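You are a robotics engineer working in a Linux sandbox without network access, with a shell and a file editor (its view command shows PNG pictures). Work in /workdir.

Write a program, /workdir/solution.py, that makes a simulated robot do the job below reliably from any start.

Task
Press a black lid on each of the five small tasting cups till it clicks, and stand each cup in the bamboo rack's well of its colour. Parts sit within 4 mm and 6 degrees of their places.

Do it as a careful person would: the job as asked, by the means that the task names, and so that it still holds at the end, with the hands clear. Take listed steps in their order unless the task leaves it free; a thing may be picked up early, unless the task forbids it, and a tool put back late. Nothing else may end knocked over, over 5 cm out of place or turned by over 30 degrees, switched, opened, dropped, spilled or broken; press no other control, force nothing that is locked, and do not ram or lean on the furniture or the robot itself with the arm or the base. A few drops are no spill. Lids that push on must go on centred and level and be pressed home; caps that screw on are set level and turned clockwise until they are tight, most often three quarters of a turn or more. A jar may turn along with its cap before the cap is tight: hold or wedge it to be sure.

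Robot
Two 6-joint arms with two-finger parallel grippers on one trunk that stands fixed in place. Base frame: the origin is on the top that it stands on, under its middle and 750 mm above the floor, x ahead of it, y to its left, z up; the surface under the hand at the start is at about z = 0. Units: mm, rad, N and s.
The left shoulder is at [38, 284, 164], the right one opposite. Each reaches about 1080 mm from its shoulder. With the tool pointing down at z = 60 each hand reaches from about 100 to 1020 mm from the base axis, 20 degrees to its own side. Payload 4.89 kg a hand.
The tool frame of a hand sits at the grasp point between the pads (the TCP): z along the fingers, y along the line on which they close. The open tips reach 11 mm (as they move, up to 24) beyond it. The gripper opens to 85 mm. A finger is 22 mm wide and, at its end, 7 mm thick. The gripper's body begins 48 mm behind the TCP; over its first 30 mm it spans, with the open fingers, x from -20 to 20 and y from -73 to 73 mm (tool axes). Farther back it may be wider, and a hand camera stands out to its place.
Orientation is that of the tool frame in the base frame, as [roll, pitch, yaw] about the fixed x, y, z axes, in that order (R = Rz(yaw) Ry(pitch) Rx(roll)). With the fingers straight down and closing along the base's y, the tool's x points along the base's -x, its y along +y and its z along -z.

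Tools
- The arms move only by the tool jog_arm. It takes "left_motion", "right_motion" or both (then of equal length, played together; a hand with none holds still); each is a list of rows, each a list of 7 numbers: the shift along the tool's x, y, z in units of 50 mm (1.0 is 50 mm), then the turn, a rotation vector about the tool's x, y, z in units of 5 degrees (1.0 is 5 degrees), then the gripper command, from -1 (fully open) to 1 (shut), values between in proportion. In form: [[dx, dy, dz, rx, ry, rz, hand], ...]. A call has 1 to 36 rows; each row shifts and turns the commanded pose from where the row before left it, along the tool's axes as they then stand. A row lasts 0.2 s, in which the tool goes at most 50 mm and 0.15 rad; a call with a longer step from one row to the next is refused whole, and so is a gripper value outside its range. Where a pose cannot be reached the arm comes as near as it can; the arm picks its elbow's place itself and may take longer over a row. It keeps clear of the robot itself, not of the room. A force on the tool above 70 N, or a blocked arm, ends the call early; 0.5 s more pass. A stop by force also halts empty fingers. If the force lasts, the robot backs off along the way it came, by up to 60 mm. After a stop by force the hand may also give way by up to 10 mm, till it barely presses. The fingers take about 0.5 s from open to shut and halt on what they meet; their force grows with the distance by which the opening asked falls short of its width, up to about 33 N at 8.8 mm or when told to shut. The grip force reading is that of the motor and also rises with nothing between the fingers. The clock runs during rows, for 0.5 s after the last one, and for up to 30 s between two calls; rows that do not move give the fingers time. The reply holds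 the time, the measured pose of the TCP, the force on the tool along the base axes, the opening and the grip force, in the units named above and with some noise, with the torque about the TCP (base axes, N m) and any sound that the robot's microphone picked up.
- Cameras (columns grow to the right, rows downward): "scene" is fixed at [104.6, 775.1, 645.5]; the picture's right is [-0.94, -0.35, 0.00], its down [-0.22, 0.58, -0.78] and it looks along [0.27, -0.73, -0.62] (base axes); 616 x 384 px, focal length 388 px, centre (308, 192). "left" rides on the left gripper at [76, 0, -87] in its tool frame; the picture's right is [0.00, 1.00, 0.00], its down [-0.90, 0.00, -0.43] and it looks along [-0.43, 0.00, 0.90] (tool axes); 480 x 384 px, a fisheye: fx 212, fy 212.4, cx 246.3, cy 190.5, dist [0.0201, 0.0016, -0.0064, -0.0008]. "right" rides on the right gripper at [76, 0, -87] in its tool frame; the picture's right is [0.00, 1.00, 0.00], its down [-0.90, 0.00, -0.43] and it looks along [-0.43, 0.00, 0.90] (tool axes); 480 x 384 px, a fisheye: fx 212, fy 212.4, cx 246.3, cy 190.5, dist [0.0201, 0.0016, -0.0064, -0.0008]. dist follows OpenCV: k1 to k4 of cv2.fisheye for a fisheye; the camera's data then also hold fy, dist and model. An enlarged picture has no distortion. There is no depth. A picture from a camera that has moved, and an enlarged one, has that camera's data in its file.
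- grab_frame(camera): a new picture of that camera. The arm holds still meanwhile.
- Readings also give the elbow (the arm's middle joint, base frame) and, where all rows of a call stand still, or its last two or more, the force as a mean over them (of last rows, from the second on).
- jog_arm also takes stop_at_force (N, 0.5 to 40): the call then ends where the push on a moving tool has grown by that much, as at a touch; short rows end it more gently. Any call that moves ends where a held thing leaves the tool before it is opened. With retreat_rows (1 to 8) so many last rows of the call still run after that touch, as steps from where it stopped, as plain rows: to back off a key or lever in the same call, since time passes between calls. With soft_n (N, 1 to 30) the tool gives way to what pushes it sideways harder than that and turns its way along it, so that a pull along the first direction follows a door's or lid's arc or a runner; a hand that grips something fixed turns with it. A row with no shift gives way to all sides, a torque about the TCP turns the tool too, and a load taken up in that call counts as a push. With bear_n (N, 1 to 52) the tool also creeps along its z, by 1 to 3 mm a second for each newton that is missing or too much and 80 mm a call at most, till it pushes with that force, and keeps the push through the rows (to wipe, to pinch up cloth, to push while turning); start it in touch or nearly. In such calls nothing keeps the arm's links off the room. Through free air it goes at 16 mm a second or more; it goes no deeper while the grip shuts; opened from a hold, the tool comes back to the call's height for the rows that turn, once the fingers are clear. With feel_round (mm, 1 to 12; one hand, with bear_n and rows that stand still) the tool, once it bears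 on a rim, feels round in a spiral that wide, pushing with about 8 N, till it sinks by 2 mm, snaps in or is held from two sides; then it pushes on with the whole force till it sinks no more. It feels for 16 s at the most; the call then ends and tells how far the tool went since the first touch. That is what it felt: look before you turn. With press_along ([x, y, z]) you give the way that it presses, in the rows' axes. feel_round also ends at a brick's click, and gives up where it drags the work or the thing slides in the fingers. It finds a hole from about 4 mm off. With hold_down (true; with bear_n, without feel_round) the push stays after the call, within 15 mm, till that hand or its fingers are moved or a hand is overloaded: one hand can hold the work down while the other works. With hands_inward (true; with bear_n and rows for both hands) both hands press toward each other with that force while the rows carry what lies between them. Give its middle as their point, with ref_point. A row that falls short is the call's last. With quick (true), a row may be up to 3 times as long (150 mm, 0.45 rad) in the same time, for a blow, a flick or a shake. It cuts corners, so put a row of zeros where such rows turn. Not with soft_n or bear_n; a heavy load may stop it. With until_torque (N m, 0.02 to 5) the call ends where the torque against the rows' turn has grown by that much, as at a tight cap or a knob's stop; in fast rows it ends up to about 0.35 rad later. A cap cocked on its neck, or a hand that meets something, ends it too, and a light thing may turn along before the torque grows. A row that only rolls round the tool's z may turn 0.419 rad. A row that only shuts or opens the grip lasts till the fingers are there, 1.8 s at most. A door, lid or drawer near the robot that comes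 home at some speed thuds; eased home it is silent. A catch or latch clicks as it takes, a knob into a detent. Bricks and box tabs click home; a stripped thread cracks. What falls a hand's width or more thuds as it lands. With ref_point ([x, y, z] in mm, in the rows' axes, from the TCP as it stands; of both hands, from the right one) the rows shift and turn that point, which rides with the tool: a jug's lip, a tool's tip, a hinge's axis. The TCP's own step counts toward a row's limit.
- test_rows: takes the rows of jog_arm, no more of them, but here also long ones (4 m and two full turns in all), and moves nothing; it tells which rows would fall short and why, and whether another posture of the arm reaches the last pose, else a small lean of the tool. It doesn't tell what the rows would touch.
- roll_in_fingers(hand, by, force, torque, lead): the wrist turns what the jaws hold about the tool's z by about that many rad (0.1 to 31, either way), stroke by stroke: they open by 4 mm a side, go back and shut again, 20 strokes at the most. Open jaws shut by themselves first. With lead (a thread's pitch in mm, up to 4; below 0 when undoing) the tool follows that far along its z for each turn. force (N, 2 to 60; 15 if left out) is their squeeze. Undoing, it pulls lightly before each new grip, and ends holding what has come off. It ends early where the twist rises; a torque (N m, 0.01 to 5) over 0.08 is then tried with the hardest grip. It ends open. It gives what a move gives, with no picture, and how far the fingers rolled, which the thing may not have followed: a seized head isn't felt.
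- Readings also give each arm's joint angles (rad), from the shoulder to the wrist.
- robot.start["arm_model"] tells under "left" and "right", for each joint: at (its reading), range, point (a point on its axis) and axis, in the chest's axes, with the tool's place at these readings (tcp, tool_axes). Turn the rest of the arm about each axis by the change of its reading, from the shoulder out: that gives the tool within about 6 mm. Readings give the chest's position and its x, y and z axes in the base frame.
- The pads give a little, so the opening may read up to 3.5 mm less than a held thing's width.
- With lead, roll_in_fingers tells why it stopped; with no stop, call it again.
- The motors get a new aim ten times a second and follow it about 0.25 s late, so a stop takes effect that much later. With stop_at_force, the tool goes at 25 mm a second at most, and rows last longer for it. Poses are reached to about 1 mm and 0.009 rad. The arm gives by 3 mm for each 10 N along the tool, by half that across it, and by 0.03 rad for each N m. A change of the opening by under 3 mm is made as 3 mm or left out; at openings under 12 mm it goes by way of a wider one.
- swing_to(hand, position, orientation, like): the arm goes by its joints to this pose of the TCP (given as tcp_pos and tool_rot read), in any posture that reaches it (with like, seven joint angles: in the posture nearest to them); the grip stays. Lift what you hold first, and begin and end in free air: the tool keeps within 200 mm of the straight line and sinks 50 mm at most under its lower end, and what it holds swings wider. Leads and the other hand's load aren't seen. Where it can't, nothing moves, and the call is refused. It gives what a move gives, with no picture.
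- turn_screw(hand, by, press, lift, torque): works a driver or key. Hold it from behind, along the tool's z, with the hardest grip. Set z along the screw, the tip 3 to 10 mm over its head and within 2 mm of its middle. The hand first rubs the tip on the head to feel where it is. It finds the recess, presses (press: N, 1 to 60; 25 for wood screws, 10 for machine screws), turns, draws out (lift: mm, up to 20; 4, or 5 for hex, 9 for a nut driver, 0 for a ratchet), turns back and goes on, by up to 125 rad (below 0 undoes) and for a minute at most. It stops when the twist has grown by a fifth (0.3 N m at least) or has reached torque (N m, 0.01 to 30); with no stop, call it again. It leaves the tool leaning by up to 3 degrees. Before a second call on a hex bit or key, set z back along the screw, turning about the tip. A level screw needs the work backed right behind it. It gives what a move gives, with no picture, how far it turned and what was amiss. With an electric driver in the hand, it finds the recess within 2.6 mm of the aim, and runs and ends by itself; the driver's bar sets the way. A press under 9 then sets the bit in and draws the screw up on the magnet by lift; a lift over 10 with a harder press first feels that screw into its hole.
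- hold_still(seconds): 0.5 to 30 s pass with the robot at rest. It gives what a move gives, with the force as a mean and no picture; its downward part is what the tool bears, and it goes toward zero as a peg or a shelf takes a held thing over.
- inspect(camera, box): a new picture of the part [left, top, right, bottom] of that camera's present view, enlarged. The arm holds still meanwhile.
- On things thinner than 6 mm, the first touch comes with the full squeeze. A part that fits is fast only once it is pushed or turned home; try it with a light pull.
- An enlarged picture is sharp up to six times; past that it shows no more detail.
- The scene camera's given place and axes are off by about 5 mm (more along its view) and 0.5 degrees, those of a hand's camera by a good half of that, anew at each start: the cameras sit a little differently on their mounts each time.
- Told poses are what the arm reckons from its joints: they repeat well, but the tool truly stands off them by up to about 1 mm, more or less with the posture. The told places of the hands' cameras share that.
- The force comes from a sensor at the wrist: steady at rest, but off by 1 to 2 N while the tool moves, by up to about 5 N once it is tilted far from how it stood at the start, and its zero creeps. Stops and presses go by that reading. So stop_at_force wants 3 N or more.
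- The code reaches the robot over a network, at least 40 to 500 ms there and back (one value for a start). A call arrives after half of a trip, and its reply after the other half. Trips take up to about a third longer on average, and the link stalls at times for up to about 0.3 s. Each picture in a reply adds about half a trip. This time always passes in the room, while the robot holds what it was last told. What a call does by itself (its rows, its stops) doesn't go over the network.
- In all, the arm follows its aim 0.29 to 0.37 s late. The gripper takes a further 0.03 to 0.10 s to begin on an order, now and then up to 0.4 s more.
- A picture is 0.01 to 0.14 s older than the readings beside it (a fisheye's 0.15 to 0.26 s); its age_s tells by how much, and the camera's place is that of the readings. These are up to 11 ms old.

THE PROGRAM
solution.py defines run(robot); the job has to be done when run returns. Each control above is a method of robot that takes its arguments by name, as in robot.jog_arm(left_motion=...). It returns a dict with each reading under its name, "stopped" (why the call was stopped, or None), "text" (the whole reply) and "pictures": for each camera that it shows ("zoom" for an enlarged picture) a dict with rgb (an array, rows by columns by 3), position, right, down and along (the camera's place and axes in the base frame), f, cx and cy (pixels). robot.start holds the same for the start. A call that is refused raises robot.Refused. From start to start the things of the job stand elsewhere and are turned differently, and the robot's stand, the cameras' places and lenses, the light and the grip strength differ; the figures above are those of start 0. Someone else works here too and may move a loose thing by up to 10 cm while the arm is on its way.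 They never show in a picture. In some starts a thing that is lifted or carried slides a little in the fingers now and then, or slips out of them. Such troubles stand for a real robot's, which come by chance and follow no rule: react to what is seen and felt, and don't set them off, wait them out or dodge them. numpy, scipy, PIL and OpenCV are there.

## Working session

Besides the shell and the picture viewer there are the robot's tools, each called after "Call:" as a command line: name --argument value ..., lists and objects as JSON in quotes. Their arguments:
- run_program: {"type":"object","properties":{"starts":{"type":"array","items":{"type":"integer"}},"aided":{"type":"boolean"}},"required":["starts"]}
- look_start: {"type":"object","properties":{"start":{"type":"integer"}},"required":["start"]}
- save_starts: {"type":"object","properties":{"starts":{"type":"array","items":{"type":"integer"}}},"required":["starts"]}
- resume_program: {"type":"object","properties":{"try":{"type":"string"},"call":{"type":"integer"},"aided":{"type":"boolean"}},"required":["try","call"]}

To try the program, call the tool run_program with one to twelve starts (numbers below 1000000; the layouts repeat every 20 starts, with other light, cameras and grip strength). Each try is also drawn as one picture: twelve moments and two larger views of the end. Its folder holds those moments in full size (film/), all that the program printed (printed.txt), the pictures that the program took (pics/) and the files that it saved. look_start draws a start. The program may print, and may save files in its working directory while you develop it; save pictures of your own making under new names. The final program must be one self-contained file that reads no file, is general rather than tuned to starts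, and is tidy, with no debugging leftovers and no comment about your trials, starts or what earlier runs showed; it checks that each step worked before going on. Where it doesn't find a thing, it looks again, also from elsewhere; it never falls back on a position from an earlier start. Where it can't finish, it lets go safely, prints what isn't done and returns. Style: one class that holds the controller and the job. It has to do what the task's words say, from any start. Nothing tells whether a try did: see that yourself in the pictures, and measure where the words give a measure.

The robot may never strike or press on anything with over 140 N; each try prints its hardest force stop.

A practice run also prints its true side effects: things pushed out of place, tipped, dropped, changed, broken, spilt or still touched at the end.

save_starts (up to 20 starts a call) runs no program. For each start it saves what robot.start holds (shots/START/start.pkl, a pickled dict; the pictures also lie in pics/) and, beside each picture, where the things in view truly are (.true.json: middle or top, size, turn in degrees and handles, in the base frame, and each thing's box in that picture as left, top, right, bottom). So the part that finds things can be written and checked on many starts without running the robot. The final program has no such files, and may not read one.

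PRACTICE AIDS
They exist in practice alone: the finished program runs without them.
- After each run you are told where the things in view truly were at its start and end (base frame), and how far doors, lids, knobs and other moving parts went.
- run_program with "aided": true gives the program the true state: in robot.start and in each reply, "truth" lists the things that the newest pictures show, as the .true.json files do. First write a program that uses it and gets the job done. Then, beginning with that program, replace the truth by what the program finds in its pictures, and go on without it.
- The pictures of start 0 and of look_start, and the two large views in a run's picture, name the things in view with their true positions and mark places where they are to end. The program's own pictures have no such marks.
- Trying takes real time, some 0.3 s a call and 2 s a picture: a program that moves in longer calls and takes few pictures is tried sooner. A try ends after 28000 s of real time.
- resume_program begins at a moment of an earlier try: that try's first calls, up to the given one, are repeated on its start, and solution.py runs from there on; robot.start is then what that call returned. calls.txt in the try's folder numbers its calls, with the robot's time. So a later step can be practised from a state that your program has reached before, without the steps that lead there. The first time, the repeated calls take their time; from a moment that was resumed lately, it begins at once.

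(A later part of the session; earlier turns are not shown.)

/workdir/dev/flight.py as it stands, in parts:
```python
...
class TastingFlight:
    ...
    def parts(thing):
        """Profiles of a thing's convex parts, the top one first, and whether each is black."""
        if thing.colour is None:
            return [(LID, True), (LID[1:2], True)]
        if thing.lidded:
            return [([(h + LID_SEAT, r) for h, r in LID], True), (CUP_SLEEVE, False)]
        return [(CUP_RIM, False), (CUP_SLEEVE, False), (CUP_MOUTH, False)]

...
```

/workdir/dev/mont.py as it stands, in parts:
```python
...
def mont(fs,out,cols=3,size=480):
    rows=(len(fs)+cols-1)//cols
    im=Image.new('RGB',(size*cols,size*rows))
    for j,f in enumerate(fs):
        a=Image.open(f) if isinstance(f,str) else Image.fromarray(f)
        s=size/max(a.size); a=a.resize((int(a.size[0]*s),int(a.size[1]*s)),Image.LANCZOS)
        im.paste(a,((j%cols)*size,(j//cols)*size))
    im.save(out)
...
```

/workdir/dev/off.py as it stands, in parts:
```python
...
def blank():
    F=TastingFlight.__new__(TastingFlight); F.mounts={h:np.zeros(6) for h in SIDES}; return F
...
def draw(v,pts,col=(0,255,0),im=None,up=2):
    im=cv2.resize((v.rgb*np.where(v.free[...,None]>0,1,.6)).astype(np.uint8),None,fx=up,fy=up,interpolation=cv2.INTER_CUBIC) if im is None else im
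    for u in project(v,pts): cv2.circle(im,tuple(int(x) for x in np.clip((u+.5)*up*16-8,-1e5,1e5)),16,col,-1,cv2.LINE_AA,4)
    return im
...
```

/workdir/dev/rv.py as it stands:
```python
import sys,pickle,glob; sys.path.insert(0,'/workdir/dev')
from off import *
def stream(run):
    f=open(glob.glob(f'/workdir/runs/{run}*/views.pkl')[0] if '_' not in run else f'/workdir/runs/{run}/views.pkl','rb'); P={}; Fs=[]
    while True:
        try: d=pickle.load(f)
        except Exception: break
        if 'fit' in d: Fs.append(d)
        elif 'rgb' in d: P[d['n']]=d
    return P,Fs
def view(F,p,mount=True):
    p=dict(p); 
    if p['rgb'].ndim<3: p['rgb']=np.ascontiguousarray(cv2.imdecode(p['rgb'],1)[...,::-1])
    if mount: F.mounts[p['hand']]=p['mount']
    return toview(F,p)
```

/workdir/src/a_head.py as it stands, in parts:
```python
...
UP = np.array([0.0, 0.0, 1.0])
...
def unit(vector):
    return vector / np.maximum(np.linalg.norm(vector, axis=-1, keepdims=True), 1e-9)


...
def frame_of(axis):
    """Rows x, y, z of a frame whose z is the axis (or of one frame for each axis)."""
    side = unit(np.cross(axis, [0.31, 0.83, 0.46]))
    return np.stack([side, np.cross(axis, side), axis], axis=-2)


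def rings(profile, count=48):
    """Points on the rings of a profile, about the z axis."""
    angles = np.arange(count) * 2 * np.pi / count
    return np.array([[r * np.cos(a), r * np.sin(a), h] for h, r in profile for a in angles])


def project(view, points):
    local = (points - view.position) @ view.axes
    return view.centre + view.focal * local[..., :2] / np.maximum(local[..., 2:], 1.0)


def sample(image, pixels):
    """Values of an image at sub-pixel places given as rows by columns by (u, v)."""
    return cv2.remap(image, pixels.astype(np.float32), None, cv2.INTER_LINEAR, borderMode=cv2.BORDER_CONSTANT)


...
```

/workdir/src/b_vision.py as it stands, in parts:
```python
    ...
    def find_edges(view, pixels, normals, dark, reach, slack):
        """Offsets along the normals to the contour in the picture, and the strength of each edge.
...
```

```bash
cd /workdir && cut -c1-230 runs/012_start1/log.txt
```

```text
   9.1 survey
  56.2 mount (array([457.3, -26.1,   0.2]), array([ 0.8,  0. ,  6.3, -0. ,  0.1, -0.2]), np.float32(0.983269))
  79.3 mount (array([459.5, -26.5,   0.1]), array([-0.5, -1.5,  2.7,  0.1,  0.2, -0.6]), np.float32(0.94402033))
  92.5    examine p21 G [336.1 -60.5  12.4] ax[-0.3  0.1] q0.83 err[-1.1 -0.4  0.4] t0 [17 18 20 23 27 27 20 20] 
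  99.7    examine p23 Y [ 271.7 -147.8   12.3] ax[-1.2 -0.2] q0.65 err[-1.   0.1  0.3] t0 [32 30 24 20 28 29 19 22] 
 112.0    examine p25 R [231.9 102.2  11.4] ax[0.5 0.3] q0.73 err[ 1.2 -0.6 -0.6] t0 [34 30 19 25 32 26 22 23] 
 120.3    examine p27 None  [26 25 20 21 27 28 22 24] 
 131.9    examine p29 B [224.5 -65.4  12.1] ax[0.3 0. ] q0.89 err[-1.3 -0.4  0.1] t0 [27 28 26 24 37 43 28 26] 
 144.6    examine p31 P [299.2 143.6  12.1] ax[0.  0.2] q0.87 err[ 1.3 -0.3  0.1] t0 [29 31 25 25 29 34 27 29] 
 155.8    examine p33 lid [ 320.  -323.1   13. ] ax[3.5 1.2] q0.70 err[-0.6  0.   0.4] t0 [70 70 66 65] 
 165.6    examine p35 lid [409.2 244.   13.3] ax[ 5.3 -0.7] q0.74 err[ 1.9 -0.   0.8] t0 [71 74 68 53] 
 175.5    examine p37 lid [ 437.9 -287.2   12.7] ax[-0.5 -0.7] q0.68 err[-1.1 -0.3  0.2] t0 [70 68 63 62] 
 185.6    examine p39 lid [310.2 300.6  13.2] ax[0.8 0.7] q0.73 err[1.3 0.7 0.7] t0 [74 73 68 67] 
 192.3    examine p41 lid [509.3 314.1  12.7] ax[0.2 1.1] q0.72 err[1.4 0.3 0.2] t0 [76 72 65 65] 
 192.3 pick R [231.9 102.2  11.4] ax[0.5 0.3] q0.73
 192.3    choose left (array([232.5, 102.5,  80.5]), array([-15.,  -0.]), 'room 19.8')
 197.8    look p42 R [232.7 102.9  12.1] ax[-0.1  0.1] q0.79 err[ 1.6 -0.1  0.1] t0 [79] 
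 204.9      mv l f [232.5, 102.9, 80.5] F [-0.4, -0.5, 0.1] op 66.3 ask 66.0 0.0  
 206.8      mv l grip [232.5, 102.8, 80.9] F [-0.8, -0.3, 1.7] op 48.0 ask 47.5 2.6  
 206.8 !! pick the fingers did not close on the thing pic 42 ['R [232.7 102.9  12.1] ax[-0.1  0.1] q0.79']
 206.8 recover
 208.8      mv l grip [232.5, 102.8, 80.9] F [-0.6, -0.1, 0.2] op 56.1 ask 56.0 0.0  
 215.4 survey
 251.2    examine p56 G [336.1 -60.5  12.2] ax[-0.3  0.1] q0.80 err[-1.1 -0.4  0.2] t0 [18 17 20 20 33 35 18 22] 
 258.2    examine p58 Y [ 271.  -148.3   12.2] ax[-0.4 -0. ] q0.77 err[-1.2 -0.3  0.2] t0 [28 32 23 29 30 35 23 22] 
 272.1    examine p60 R [231.8 102.8  12. ] ax[0.4 0.1] q0.74 err[ 1.  -0.2 -0. ] t0 [30 32 21 25 31 32 22 26] 
 280.3    examine p62 None  [26 25 20 20 29 30 20 20] 
 292.1    examine p64 B [224.  -65.6  12.1] ax[0.7 0.2] q0.68 err[-1.6 -0.5  0.1] t0 [29 27 26 27 35 43 39 35] 
 304.6    examine p66 P [299.2 143.8  11. ] ax[0.  0.1] q0.82 err[ 1.2 -0.2 -1. ] t0 [28 32 23 26 30 29 20 23] 
 316.0    examine p68 lid [ 320.  -323.    12.3] ax[ 0.4 -1.3] q0.65 err[-0.9 -0.2 -0.2] t0 [67 65 64 62] 
 325.7    examine p70 lid [409.2 243.8  13.1] ax[ 3.4 -2.7] q0.78 err[ 1.6 -0.5  0.6] t0 [76 78 63 60] 
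 335.6    examine p72 lid [ 437.9 -287.1   12.7] ax[ 0.2 -0.6] q0.70 err[-1.1 -0.2  0.2] t0 [70 70 61 60] 
 345.8    examine p74 lid [310.1 300.2  12.5] ax[ 0.9 -1.8] q0.70 err[1.2 0.  0. ] t0 [74 70 62 65] 
 352.4    examine p76 lid [509.3 313.9  12.8] ax[-0.9  0.1] q0.77 err[ 1.2 -0.1  0.3] t0 [76 77 68 64] 
 352.4 pick R [231.8 102.8  12. ] ax[0.4 0.1] q0.74
 352.4    choose left (array([232.3, 102.8,  81. ]), array([-0., -0.]), 'room 25.3')
 357.9    look p77 R [232.5 103.2  12.5] ax[-0.1 -0.1] q0.74 err[1.5 0.1 0.5] t0 [74] 
 363.3      mv l f [232.7, 103.3, 81.5] F [0.7, -0.2, 0.9] op 66.0 ask 66.0 0.0  
 366.0      mv l grip [232.5, 103.3, 81.6] F [-0.4, 0.1, 0.4] op 48.7 ask 47.5 2.1 stopped in row 3 (left hand): the held thing left the tool;  
 368.3 put_down left
 368.3    choose left (array([256.7,  41.3,  81.1]), array([-15.,  -0.]), 'room 23.2')
 371.1 lower left [256.6  41.3  12. ] 15.0 4.0
 373.7    look_in_hand p78 R [257.8  40.3  20.8] ax[-0.   0.9] q0.62 err[ 2.8 -0.2 -0.2] t1 [62 66 60] R [-0.7 -0.7 68.7] ax[   0.    1. -100.] q0.62
 381.7      mv l lower [255.9, 41.2, 80.7] F [-0.3, 0.0, 0.4] op 48.7 ask 47.5 3.5 stopped in row 5 (left hand): the force on the tool changed  
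 381.7    look_in_hand p79 R [256.8  41.1  12.5] ax[0.  0.5] q0.59 err[ 2.8 -0.6 -0.5] t1 [59 63 63] R [-1.1 -0.2 68.2] ax[   0.    1. -100.] q0.59
 384.4      mv l grip [255.5, 42.1, 80.7] F [-0.4, 0.5, 0.8] op 61.1 ask 60.7 0.0  
 386.6    look p80 R [255.5  41.6  12.5] ax[-0.3 -0.1] q0.78 err[ 1.3 -0.5  0.5] t0 [78] 
 386.6 pick B [224.  -65.6  12.1] ax[0.7 0.2] q0.68
 393.3    choose right (array([224.8, -65.4,  81.1]), array([-0., -0.]), 'room 24.0')
 398.3    look p81 B [223.9 -65.3  12.4] ax[0.6 0.1] q0.82 err[-1.8 -0.3  0.4] t0 [82] 
 403.7      mv r f [224.4, -65.0, 81.2] F [-0.4, -0.1, 0.7] op 66.0 ask 66.0 0.1  
 405.8      mv r grip [224.5, -64.9, 81.1] F [-0.6, -0.1, 1.2] op 57.4 ask 47.5 0.0 stopped in row 3 (right hand): the held thing left the tool; 
 405.8 !! pick the fingers did not close on the thing pic 81 ['B [223.9 -65.3  12.4] ax[0.6 0.1] q0.82']
 405.8 recover
 407.7      mv r grip [224.5, -64.8, 81.4] F [-0.5, -0.2, 0.2] op 66.0 ask 65.4 0.0  
 414.8 survey
 450.4    examine p95 G [336.1 -60.3  12.2] ax[-0.2  0.1] q0.82 err[-1.1 -0.3  0.2] t0 [26 36 21 20 30 31 24 20] 
 457.5    examine p97 Y [ 271.2 -148.3   12.3] ax[-0.5 -0. ] q0.79 err[-1.  -0.3  0.3] t0 [28 28 27 28 34 28 27 24] 
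 470.1    examine p99 R [255.2  41.3  10.9] ax[-0.1  0.2] q0.75 err[ 1.1 -0.6 -1.1] t0 [31 30 21 21 41 41 28 28] 
 483.5    examine p101 B [224.5 -65.5  11.6] ax[ 0.4 -0.1] q0.78 err[-1.3 -0.5 -0.4] t0 [37 38 32 36 26 28 24 29] 
 495.8    examine p103 P [299.5 143.7  11.6] ax[-0.1  0. ] q0.83 err[ 1.4 -0.2 -0.4] t0 [32 35 27 30 29 34 22 21] 
 507.2    examine p105 lid [ 320.  -322.9   12.8] ax[ 1.4 -0.4] q0.69 err[-0.8  0.   0.3] t0 [72 69 63 66] 
 513.4    examine p107 lid [ 438.  -287.1   12.8] ax[ 1.1 -0.3] q0.64 err[-0.9 -0.1  0.3] t0 [72 64 61 60] 
 522.8    examine p109 lid [409.3 244.1  13.1] ax[ 5.1 -0.6] q0.71 err[2.  0.1 0.5] t0 [73 71 67 57] 
 529.0    examine p111 lid [310.  300.5  12.6] ax[2.2 2. ] q0.79 err[1.3 0.8 0.1] t0 [78 79 66 65] 
 535.6    examine p113 lid [509.2 314.   12.9] ax[1.9 3.1] q0.80 err[1.5 0.4 0.4] t0 [75 80 58 60] 
 535.6 pick B [224.5 -65.5  11.6] ax[ 0.4 -0.1] q0.78
 539.2    choose right (array([224.9, -65.5,  80.6]), array([-0., -0.]), 'room 23.9')
 544.2    look p114 B [224.  -65.3  12.4] ax[0.5 0. ] q0.81 err[-1.7 -0.3  0.4] t0 [81] 
 549.7      mv r f [225.2, -64.8, 81.8] F [0.1, -0.7, 0.7] op 66.0 ask 66.0 0.0  
 551.6      mv r grip [225.2, -64.8, 82.3] F [-0.3, -0.7, 2.0] op 49.3 ask 47.5 3.1  
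 554.0 put_down right
 554.0    choose right (array([ 348.6, -217.5,   81.9]), array([45., -1.]), 'room 23.2')
 557.6 lower right [ 348.2 -217.9   12. ] 15.0 4.0
 560.1    look_in_hand p115 B [ 350. -216.   18.] ax[-0.7 -0.4] q0.81 err[-0.4  0.8 -1. ] t1 [81 78 78] B [-0.5  0.6 71.1] ax[   0.   -0. -100.] q0.81
 564.8      mv r lower [348.4, -218.6, 82.2] F [-0.5, -0.4, 0.1] op 48.7 ask 47.5 2.6 stopped in row 6 (right hand): the force on the tool changed 
 564.8    look_in_hand p116 B [ 348.5 -218.1   11.5] ax[-0.3 -0.1] q0.77 err[-0.7  0.8 -1.5] t0 [77 76 74] B [-0.6  0.  70.7] ax[   1.    1. -100.] q0.77
 567.5      mv r grip [348.4, -218.6, 82.3] F [-0.8, -0.2, 0.6] op 60.5 ask 60.7 0.0  
 569.6    look p117 B [ 347.5 -219.    12.6] ax[-0.3 -0.1] q0.86 err[-0.7 -0.   0.6] t0 [86] 
 569.6 put_lid_on lid [ 320.  -322.9   12.8] ax[ 1.4 -0.4] q0.69 B [ 347.5 -219.    12.6] ax[-0.3 -0.1] q0.86
 569.6 pick lid [ 320.  -322.9   12.8] ax[ 1.4 -0.4] q0.69
 569.6    choose right (array([ 320.1, -322.9,   33.4]), array([45., -0.]), 'room 35.0')
 573.2    look p118 lid [ 320.6 -322.8   12.3] ax[2.2 0. ] q0.75 err[-0.1  0.2 -0.2] t0 [75] 
 582.2      mv r f [321.0, -322.9, 33.2] F [-0.4, -0.5, 0.3] op 72.5 ask 72.0 0.1  
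 584.1      mv r grip [321.1, -322.9, 33.3] F [-0.5, -0.2, 0.3] op 56.7 ask 53.5 20.1  
 586.5    choose right (array([ 347.2, -218.8,   93.6]), array([-30.,  -2.]), 'room 57.1')
 591.4    look_in_hand p119 lid [ 391.9 -244.6  119.5] ax[ 5.2 -3.2] q0.65 err[-2.4  1.   2. ] t2 [50 63 65] lid [ 3.7 -0.2 18.1] ax[-13.  -0. -99.] q0.65
 591.4    look p120 B [ 347.5 -218.5   11.7] ax[-0.1 -0.1] q0.91 err[-0.5  0.4 -0.3] t0 [91] 
 591.4 lower right [ 347.5 -218.5   71.7] 75.69556130049686 2.2
 595.4    look_in_hand p121 lid [ 347.6 -218.7   81.6] ax[ 0.3 -0.2] q0.61 err[-3.4  1.3  2.1] t7 [61 59 60] lid [ 3.7 -0.6 17.7] ax[-14.  -0. -99.] q0.61
 601.2      mv r lower [349.5, -218.7, 95.9] F [0.2, -0.6, 0.2] op 56.7 ask 53.5 19.7 stopped in row 3 (right hand): the force on the tool changed 
 601.2    look_in_hand p122 lid [ 348.8 -219.1   79.1] ax[-0.5  0.1] q0.55 err[-3.3  1.   3.6] t2 [55 58 58] lid [ 2.8 -0.6 16.6] ax[-14.  -0. -99.] q0.55
 605.6    look_in_hand p123 lid [ 345.2 -216.6   83.5] ax[-0.3 -2. ] q0.65 err[-4.9  2.2  6. ] t3 [51 63 65] lid [ 4.7 -0.1 13.1] ax[-15.  -3. -99.] q0.65
 609.5      mv r lower [350.1, -219.6, 94.4] F [-0.2, -0.3, 0.3] op 56.7 ask 53.5 19.9 stopped in row 2 (right hand): the force on the tool changed 
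 609.5    look_in_hand p124 lid [ 347.9 -218.5   80.9] ax[-0.  -1.6] q0.61 err[-5.1  2.3  6.4] t3 [61 60 59] lid [ 4.4 -0.1 13. ] ax[-16.  -3. -99.] q0.61
 614.0    look_in_hand p125 lid [ 347.  -218.2   80.7] ax[-0.6 -1. ] q0.57 err[-5.1  2.7  6.2] t2 [57 61 62] lid [ 4.8 -0.3 12.7] ax[-17.  -2. -99.] q0.57
 619.8      mv r lower [350.0, -219.0, 91.8] F [0.3, -0.5, 0.6] op 56.7 ask 53.5 20.3 stopped in row 3 (right hand): the force on the tool changed 
 619.8    look_in_hand p126 lid [ 347.4 -217.9   78.6] ax[-0.2 -1.2] q0.63 err[-4.6  2.9  6.1] t2 [63 57 56] lid [ 4.9 -0.3 12.6] ax[-17.  -2. -99.] q0.63
 622.3 !! lower a thing does not come to rest where it should pic 126 ['lid [ 347.4 -217.9   78.6] ax[-0.2 -1.2] q0.63', 'lid [ 347.6 -217.8   78.1] ax[-0.3 -2.3] q0.57', 'lid [ 347.9 -217.8   77.9] ax[-0.7 -2.8] q0.56']
 622.3 recover
 622.3    look_in_hand p127 lid [ 347.3 -218.    80.9] ax[-0.2 -1.2] q0.63 err[-4.8  2.8  6.4] t2 [63 59 59] lid [ 4.8 -0.4 12.5] ax[-17.  -2. -99.] q0.63
 622.3 put_down right
 622.3    choose right None
 622.3 !! put_down there is no room to put a thing down pic 127 []
 624.6      mv r recover [350.2, -219.3, 91.3] F [-0.4, -0.4, -0.1] op 56.7 ask 53.5 20.2 stopped in row 3 (right hand): the force on the tool changed snap
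 626.5      mv r grip [350.1, -219.2, 91.7] F [-0.4, -0.5, 0.0] op 69.1 ask 68.7 0.0  
 630.6      mv r grip [350.0, -219.1, 139.3] F [-0.6, 0.0, -1.1] op 77.2 ask 77.1 0.1  
```

```bash
cd /workdir && cat >> dev/rv.py <<'EOF'
def outline(F,v,t,col,im=None,up=2):
    return draw(v,t.foot+np.vstack([rings(pr,72) for pr,_ in F.parts(t)])@frame_of(t.axis),col,im,up)
def showfits(run,ns,cols=2,size=640,crop=None,which=-1):
    P,Fs=stream(run); F=blank(); ims=[]
    for n in ns:
        v=view(F,P[n]); im=cv2.resize(v.rgb,None,fx=2,fy=2,interpolation=cv2.INTER_CUBIC)
        im=(255*(im/255.)**0.6*np.where(cv2.resize(v.free,None,fx=2,fy=2)[...,None]>0,1,.8)).astype(np.uint8)
        fs=[f for f in Fs if n in f['fit']]
        if fs:
            f=max(fs,key=lambda f:f['out']['quality']) if which is None else fs[which]
            im=outline(F,v,Record(**f['guess']),(255,0,0),im); im=outline(F,v,Record(**f['out']),(0,255,0),im)
        if crop: im=im[crop[1]:crop[3],crop[0]:crop[2]]
        ims.append(np.ascontiguousarray(im))
    mont(ims,'/workdir/pics/a.png',cols,size)
if __name__=='__main__':
    showfits(sys.argv[1],eval(sys.argv[2]),int(sys.argv[3]),int(sys.argv[4]),which=eval(sys.argv[5]) if len(sys.argv)>5 else -1)
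EOF
cd dev && python3 rv.py 012 [118,119,121,123] 2 640
```

```text
(no output)
```

View /workdir/pics/a.png

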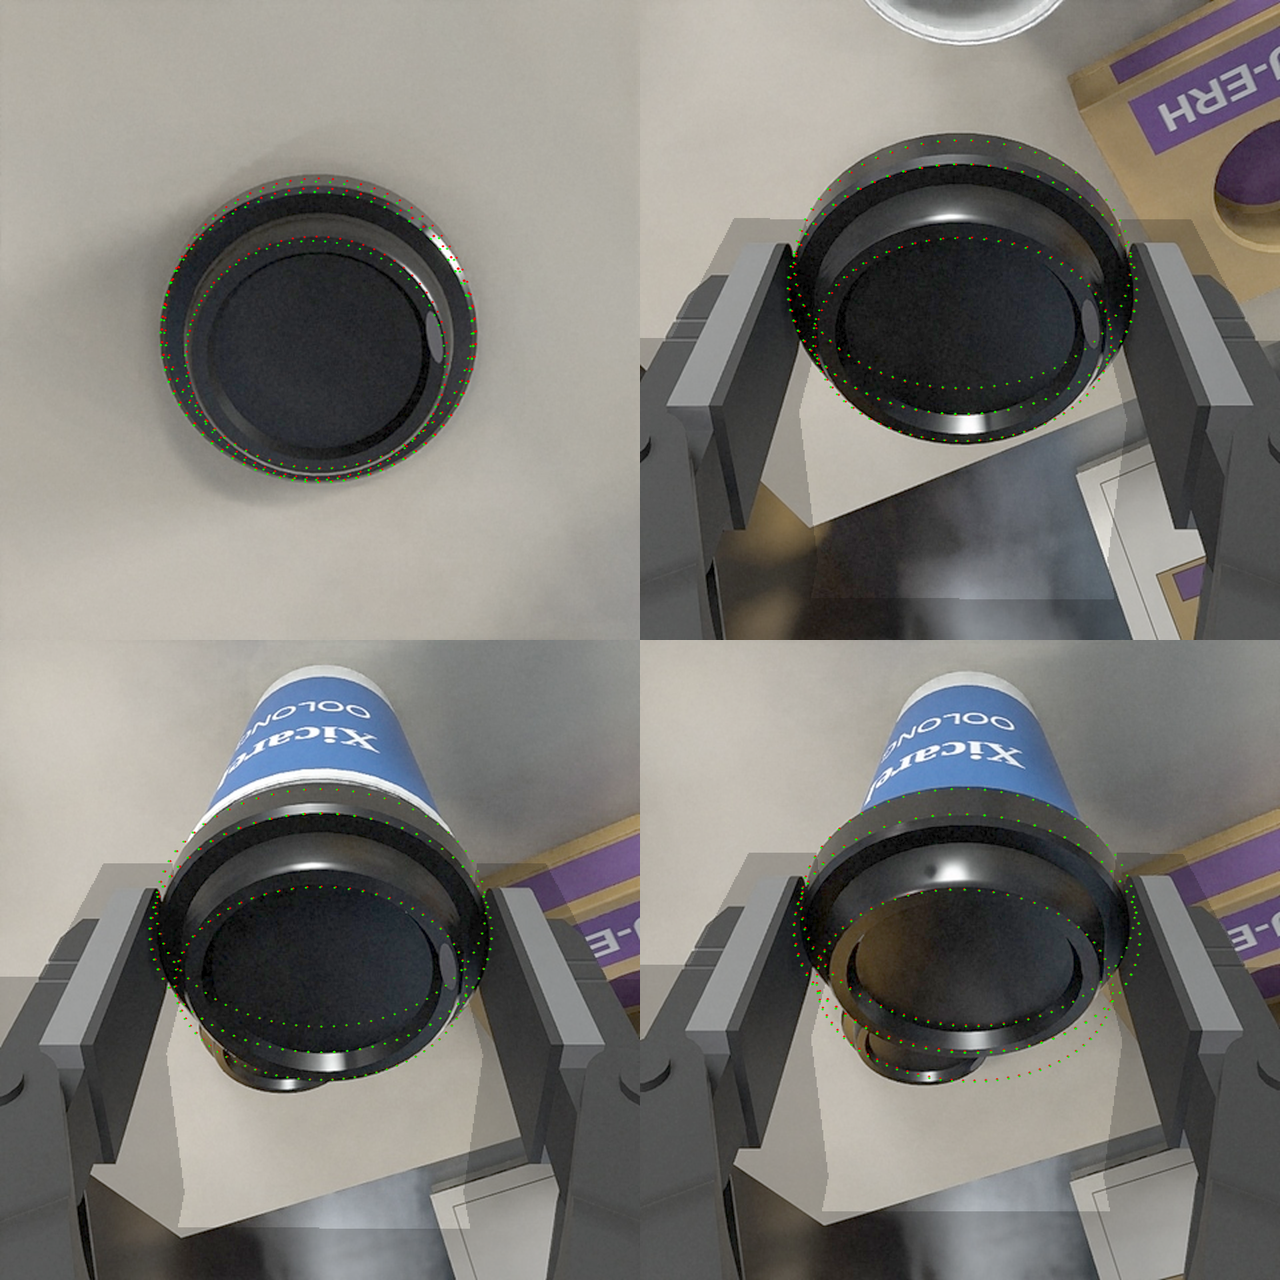

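```bash
cd /workdir/dev && cat > t8.py <<'EOF'
from rv import *
P,Fs=stream('012'); F=blank()
# accumulate ring evidence in (h,r) for single pictures with a given pose
def evidence(v,foot,axis,ang):
    g=v.logs.mean(axis=2); gx=cv2.Sobel(g,cv2.CV_32F,1,0,ksize=3)/8; gy=cv2.Sobel(g,cv2.CV_32F,0,1,ksize=3)/8
    H=np.arange(-2,18,.1); R=np.arange(15,31,.1); fr=frame_of(axis); out=np.zeros((len(H),len(R)))
    for a in ang:
        d=np.cos(a)*fr[0]+np.sin(a)*fr[1]; t=np.cross(axis,d)
        pts=foot+H[:,None,None]*axis+R[None,:,None]*d
        px=project(v,pts); n=unit(project(v,pts+t*.1)-px)[...,::-1]*[1,-1]
        s=np.abs(sample(gx,px)*n[...,0]+sample(gy,px)*n[...,1]); out+=s/(s+.04)
    return out/len(ang)
ims=[]
p=P[119]; v=view(F,p); t=p['tool']; pos=np.array(t['right_tcp_pos']); turn=Rotation.from_euler('xyz',t['right_tool_rot'])
e=evidence(v,pos+turn.apply([0.4,0,21.3]),turn.apply([0,0,-1.]),np.linspace(0,2*np.pi,120,endpoint=False))
ims.append(e)
for n in (118,):
    v=view(F,P[n]); f=[f for f in Fs if n in f['fit']][-1]['out']
    ims.append(evidence(v,np.array([*f['foot'][:2],12]),UP,np.linspace(0,2*np.pi,120,endpoint=False)))
out=[cv2.resize((255*(e-e.min())/(e.max()-e.min())).astype(np.uint8)[::-1],None,fx=4,fy=4) for e in ims]
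v=view(F,P[119]); c=(255*(v.rgb[90:350,100:380]/255.)**.5).astype(np.uint8); c=cv2.resize(c,(1280,1188),interpolation=cv2.INTER_CUBIC)
cv2.imwrite('/workdir/pics/a.png',np.hstack(out)); cv2.imwrite('/workdir/pics/b.png',cv2.resize(c[...,::-1],(960,891)))
EOF
python3 t8.py
```

```text
(no output)
```

View /workdir/pics/b.png

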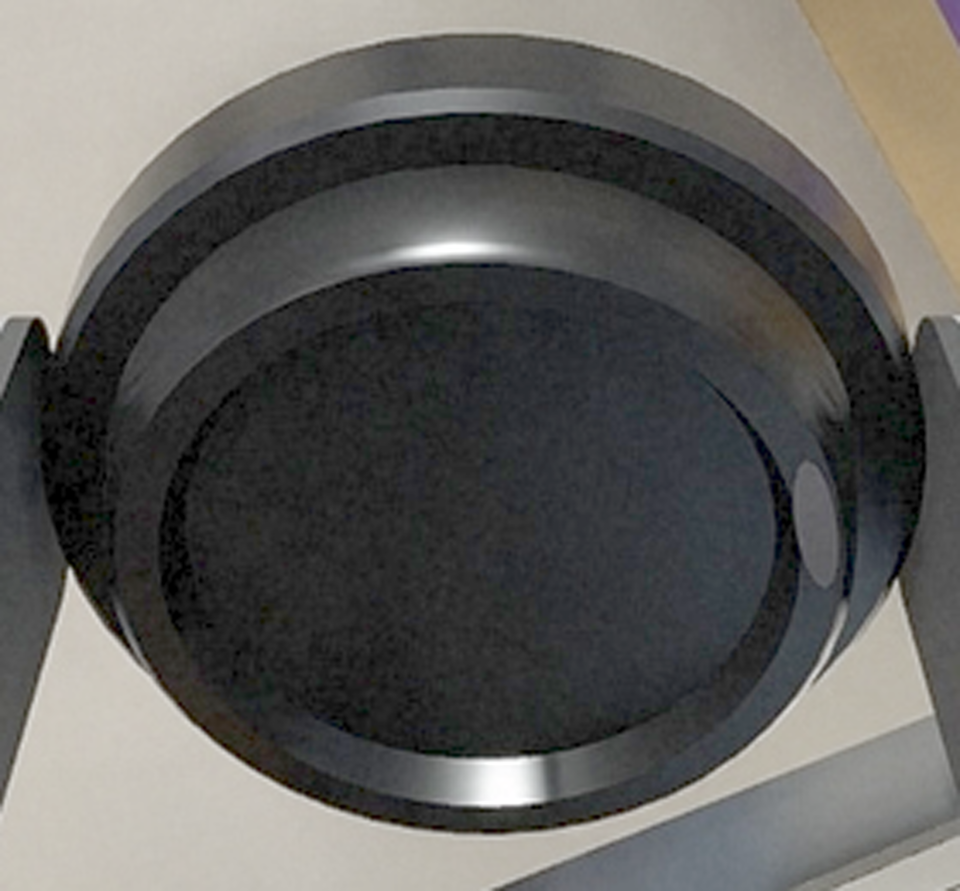

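View /workdir/pics/a.png

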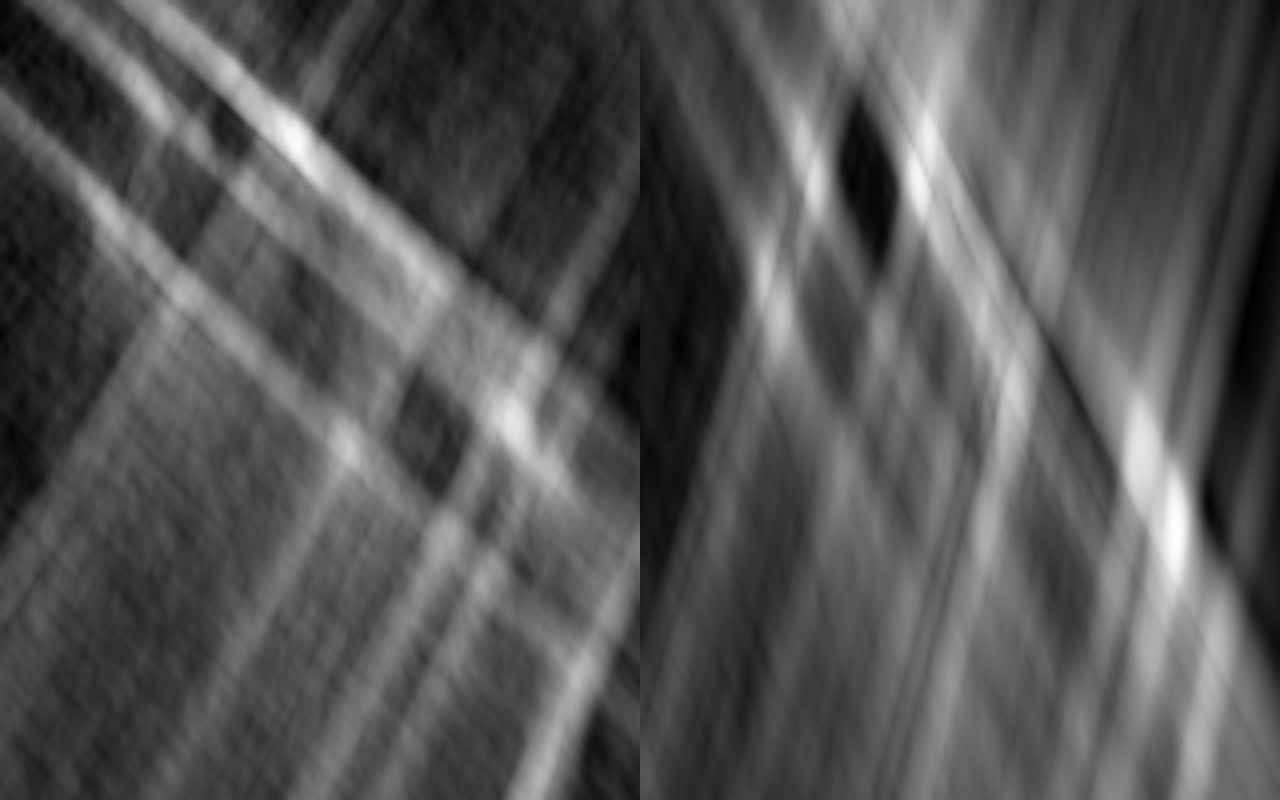

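```bash
cd /workdir/dev && cat > t9.py <<'EOF'
from rv import *
P,Fs=stream('012'); F=blank()
prof=np.array([(0,29),(5,28.5),(7,27.5),(8,24.4),(15,22.2),(15,19.4),(11.5,18.2)],float)
def visible(prof,pts,eye):
    ray=pts[:,None]+unit(eye-pts)[:,None]*np.array([.7,1.5,2.5,4,6,9,13,18,25,35,50])[:,None]
    r=np.linalg.norm(ray[...,:2],axis=2); f=ray[...,2]-np.interp(r,prof[::-1,1],prof[::-1,0])
    return ~((f>.05).any(1)&((f<-.05)&(r<prof[0,1])).any(1))
groups=[]; seen=set()
for f in Fs:
    if f['guess']['colour'] is None and f['out']['axis'][2]>0 and f['by'] in('examine','look') and tuple(f['fit']) not in seen and f['args'][0]<7:
        seen.add(tuple(f['fit'])); groups.append(dict(V=[view(F,P[n]) for n in f['fit']],foot=np.array([*f['out']['foot'][:2],12.]),free=False))
for n in (119,121):
    t=P[n]['tool']; pos=np.array(t['right_tcp_pos']); turn=Rotation.from_euler('xyz',t['right_tool_rot'])
    groups.append(dict(V=[view(F,P[n])],foot=pos+turn.apply([0.4,0,21.3]),axis=turn.apply([0,0,-1.]),free=True))
print(len(groups))
N=72; A=np.arange(N)*2*np.pi/N
def pts(prof,da=0): return np.array([[r*np.cos(a+da),r*np.sin(a+da),h] for h,r in prof for a in A]) if 0 else np.stack([prof[:,1:]*np.cos(A+da),prof[:,1:]*np.sin(A+da),prof[:,:1]+0*A],-1).reshape(-1,3)
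def world(g,x,p): return g['foot']+x[:3]+Rotation.from_rotvec([*x[3:],0],degrees=True).apply(p@frame_of(g.get('axis',UP)))
X=np.zeros((len(groups),5))
for it,(reach,slack) in enumerate([(2.5,1.),(0,.8),(0,.7),(0,.6),(0,.5)]):
    marks=[]
    for i,g in enumerate(groups):
        for v in g['V']:
            p=pts(prof); px=project(v,world(g,X[i],p)); n=unit(project(v,world(g,X[i],pts(prof,.01)))-px)[:,::-1]*[1,-1]
            sc=v.focal/np.linalg.norm(g['foot']-v.position)
            ok=visible(prof,p,frame_of(g.get('axis',UP))@(v.position-g['foot']))&(sample(v.free,px[None])[0]>.99)
            off,st=F.find_edges(v,px[ok],n[ok],np.zeros(ok.sum(),bool),reach*sc,max(slack*sc,1.6))
            marks.append((i,v,ok,px[ok]+off[:,None]*n[ok],n[ok],st,sc))
    def res(z):
        pr=z[:14].reshape(7,2); x=z[14:].reshape(-1,5); p=pts(pr); out=[]
        for i,v,ok,fd,n,st,sc in marks:
            m=((project(v,world(groups[i],x[i],p[ok]))-fd)*n).sum(1)/(.25*sc); out.append(np.sign(m)*np.sqrt(st*np.log1p(m*m)))
        out.append((x/np.array([[3,3,.5,.6,.6] if not g['free'] else [3,3,1,2,2] for g in groups])).ravel())
        out.append([pr[0,0]/.01,(pr[4,0]-15)/.3])
        return np.concatenate(out)
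    z=least_squares(res,np.concatenate([prof.ravel(),X.ravel()]),max_nfev=15).x
    prof=z[:14].reshape(7,2); X=z[14:].reshape(-1,5); print(prof.round(2).tolist())
print(X.round(1))
for k in range(7):
    s=np.concatenate([st[(np.arange(7*N)//N==k)[ok]] for i,v,ok,fd,n,st,sc in marks]); print(k,len(s),np.percentile(s,[10,30,50,70,90]).round(2))
EOF
time python3 t9.py
```

```text
18
[[-0.0, 28.59], [6.2, 28.11], [8.14, 27.47], [8.64, 24.01], [16.18, 22.07], [14.72, 19.15], [12.19, 18.08]]
[[-0.0, 28.53], [6.35, 28.11], [8.51, 27.39], [8.43, 23.96], [16.42, 22.05], [14.78, 19.14], [12.36, 18.05]]
[[-0.0, 28.51], [6.36, 28.1], [8.58, 27.36], [8.36, 23.94], [16.47, 22.04], [14.79, 19.14], [12.43, 18.04]]
[[-0.0, 28.53], [6.29, 28.11], [8.57, 27.34], [8.25, 23.94], [16.43, 22.02], [14.72, 19.14], [12.4, 18.02]]
[[-0.0, 28.55], [6.25, 28.11], [8.56, 27.33], [8.21, 23.93], [16.41, 22.02], [14.67, 19.15], [12.38, 18.02]]
[[ 0.  -0.1 -0.   0.5  0.7]
 [-0.  -0.1 -0.4  0.1  0.5]
 [ 0.1  0.  -0.1  0.5  0.9]
 [ 0.1 -0.1 -0.1  0.4  0.4]
 [ 0.1 -0.1 -0.6  0.1  0.4]
 [ 0.1  0.  -0.6  0.3  0.6]
 [ 0.   0.1 -0.2  0.1  0.4]
 [ 0.1  0.  -0.1  0.4  0.7]
 [ 0.   0.1 -0.8  0.3  0.4]
 [ 0.1 -0.  -0.3  0.1  0.3]
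 [ 0.   0.   0.1  0.6  0.8]
 [-0.  -0.  -0.   0.6  0.8]
 [-0.  -0.1 -0.6  0.1  0.4]
 [ 0.1 -0.1 -1.   0.2  0.4]
 [ 0.1 -0.1 -0.8  0.2 -0. ]
 [-0.5 -0.2 -0.2  0.1  0.1]
 [-0.5 -0.2  0.5 -0.1 -2. ]
 [-0.4 -0.2  0.5  0.7 -1.1]]
0 1071 [0.   0.   0.62 0.71 0.86]
1 1996 [0.   0.82 0.87 0.88 0.9 ]
2 2294 [0.   0.   0.74 0.87 0.89]
3 1594 [0.   0.72 0.81 0.85 0.88]
4 2368 [0.   0.3  0.76 0.83 0.89]
5 2376 [0.   0.66 0.83 0.86 0.9 ]
6 2345 [0.   0.68 0.8  0.84 0.88]
real	0m28.529s
user	0m42.862s
sys	0m0.192s
```

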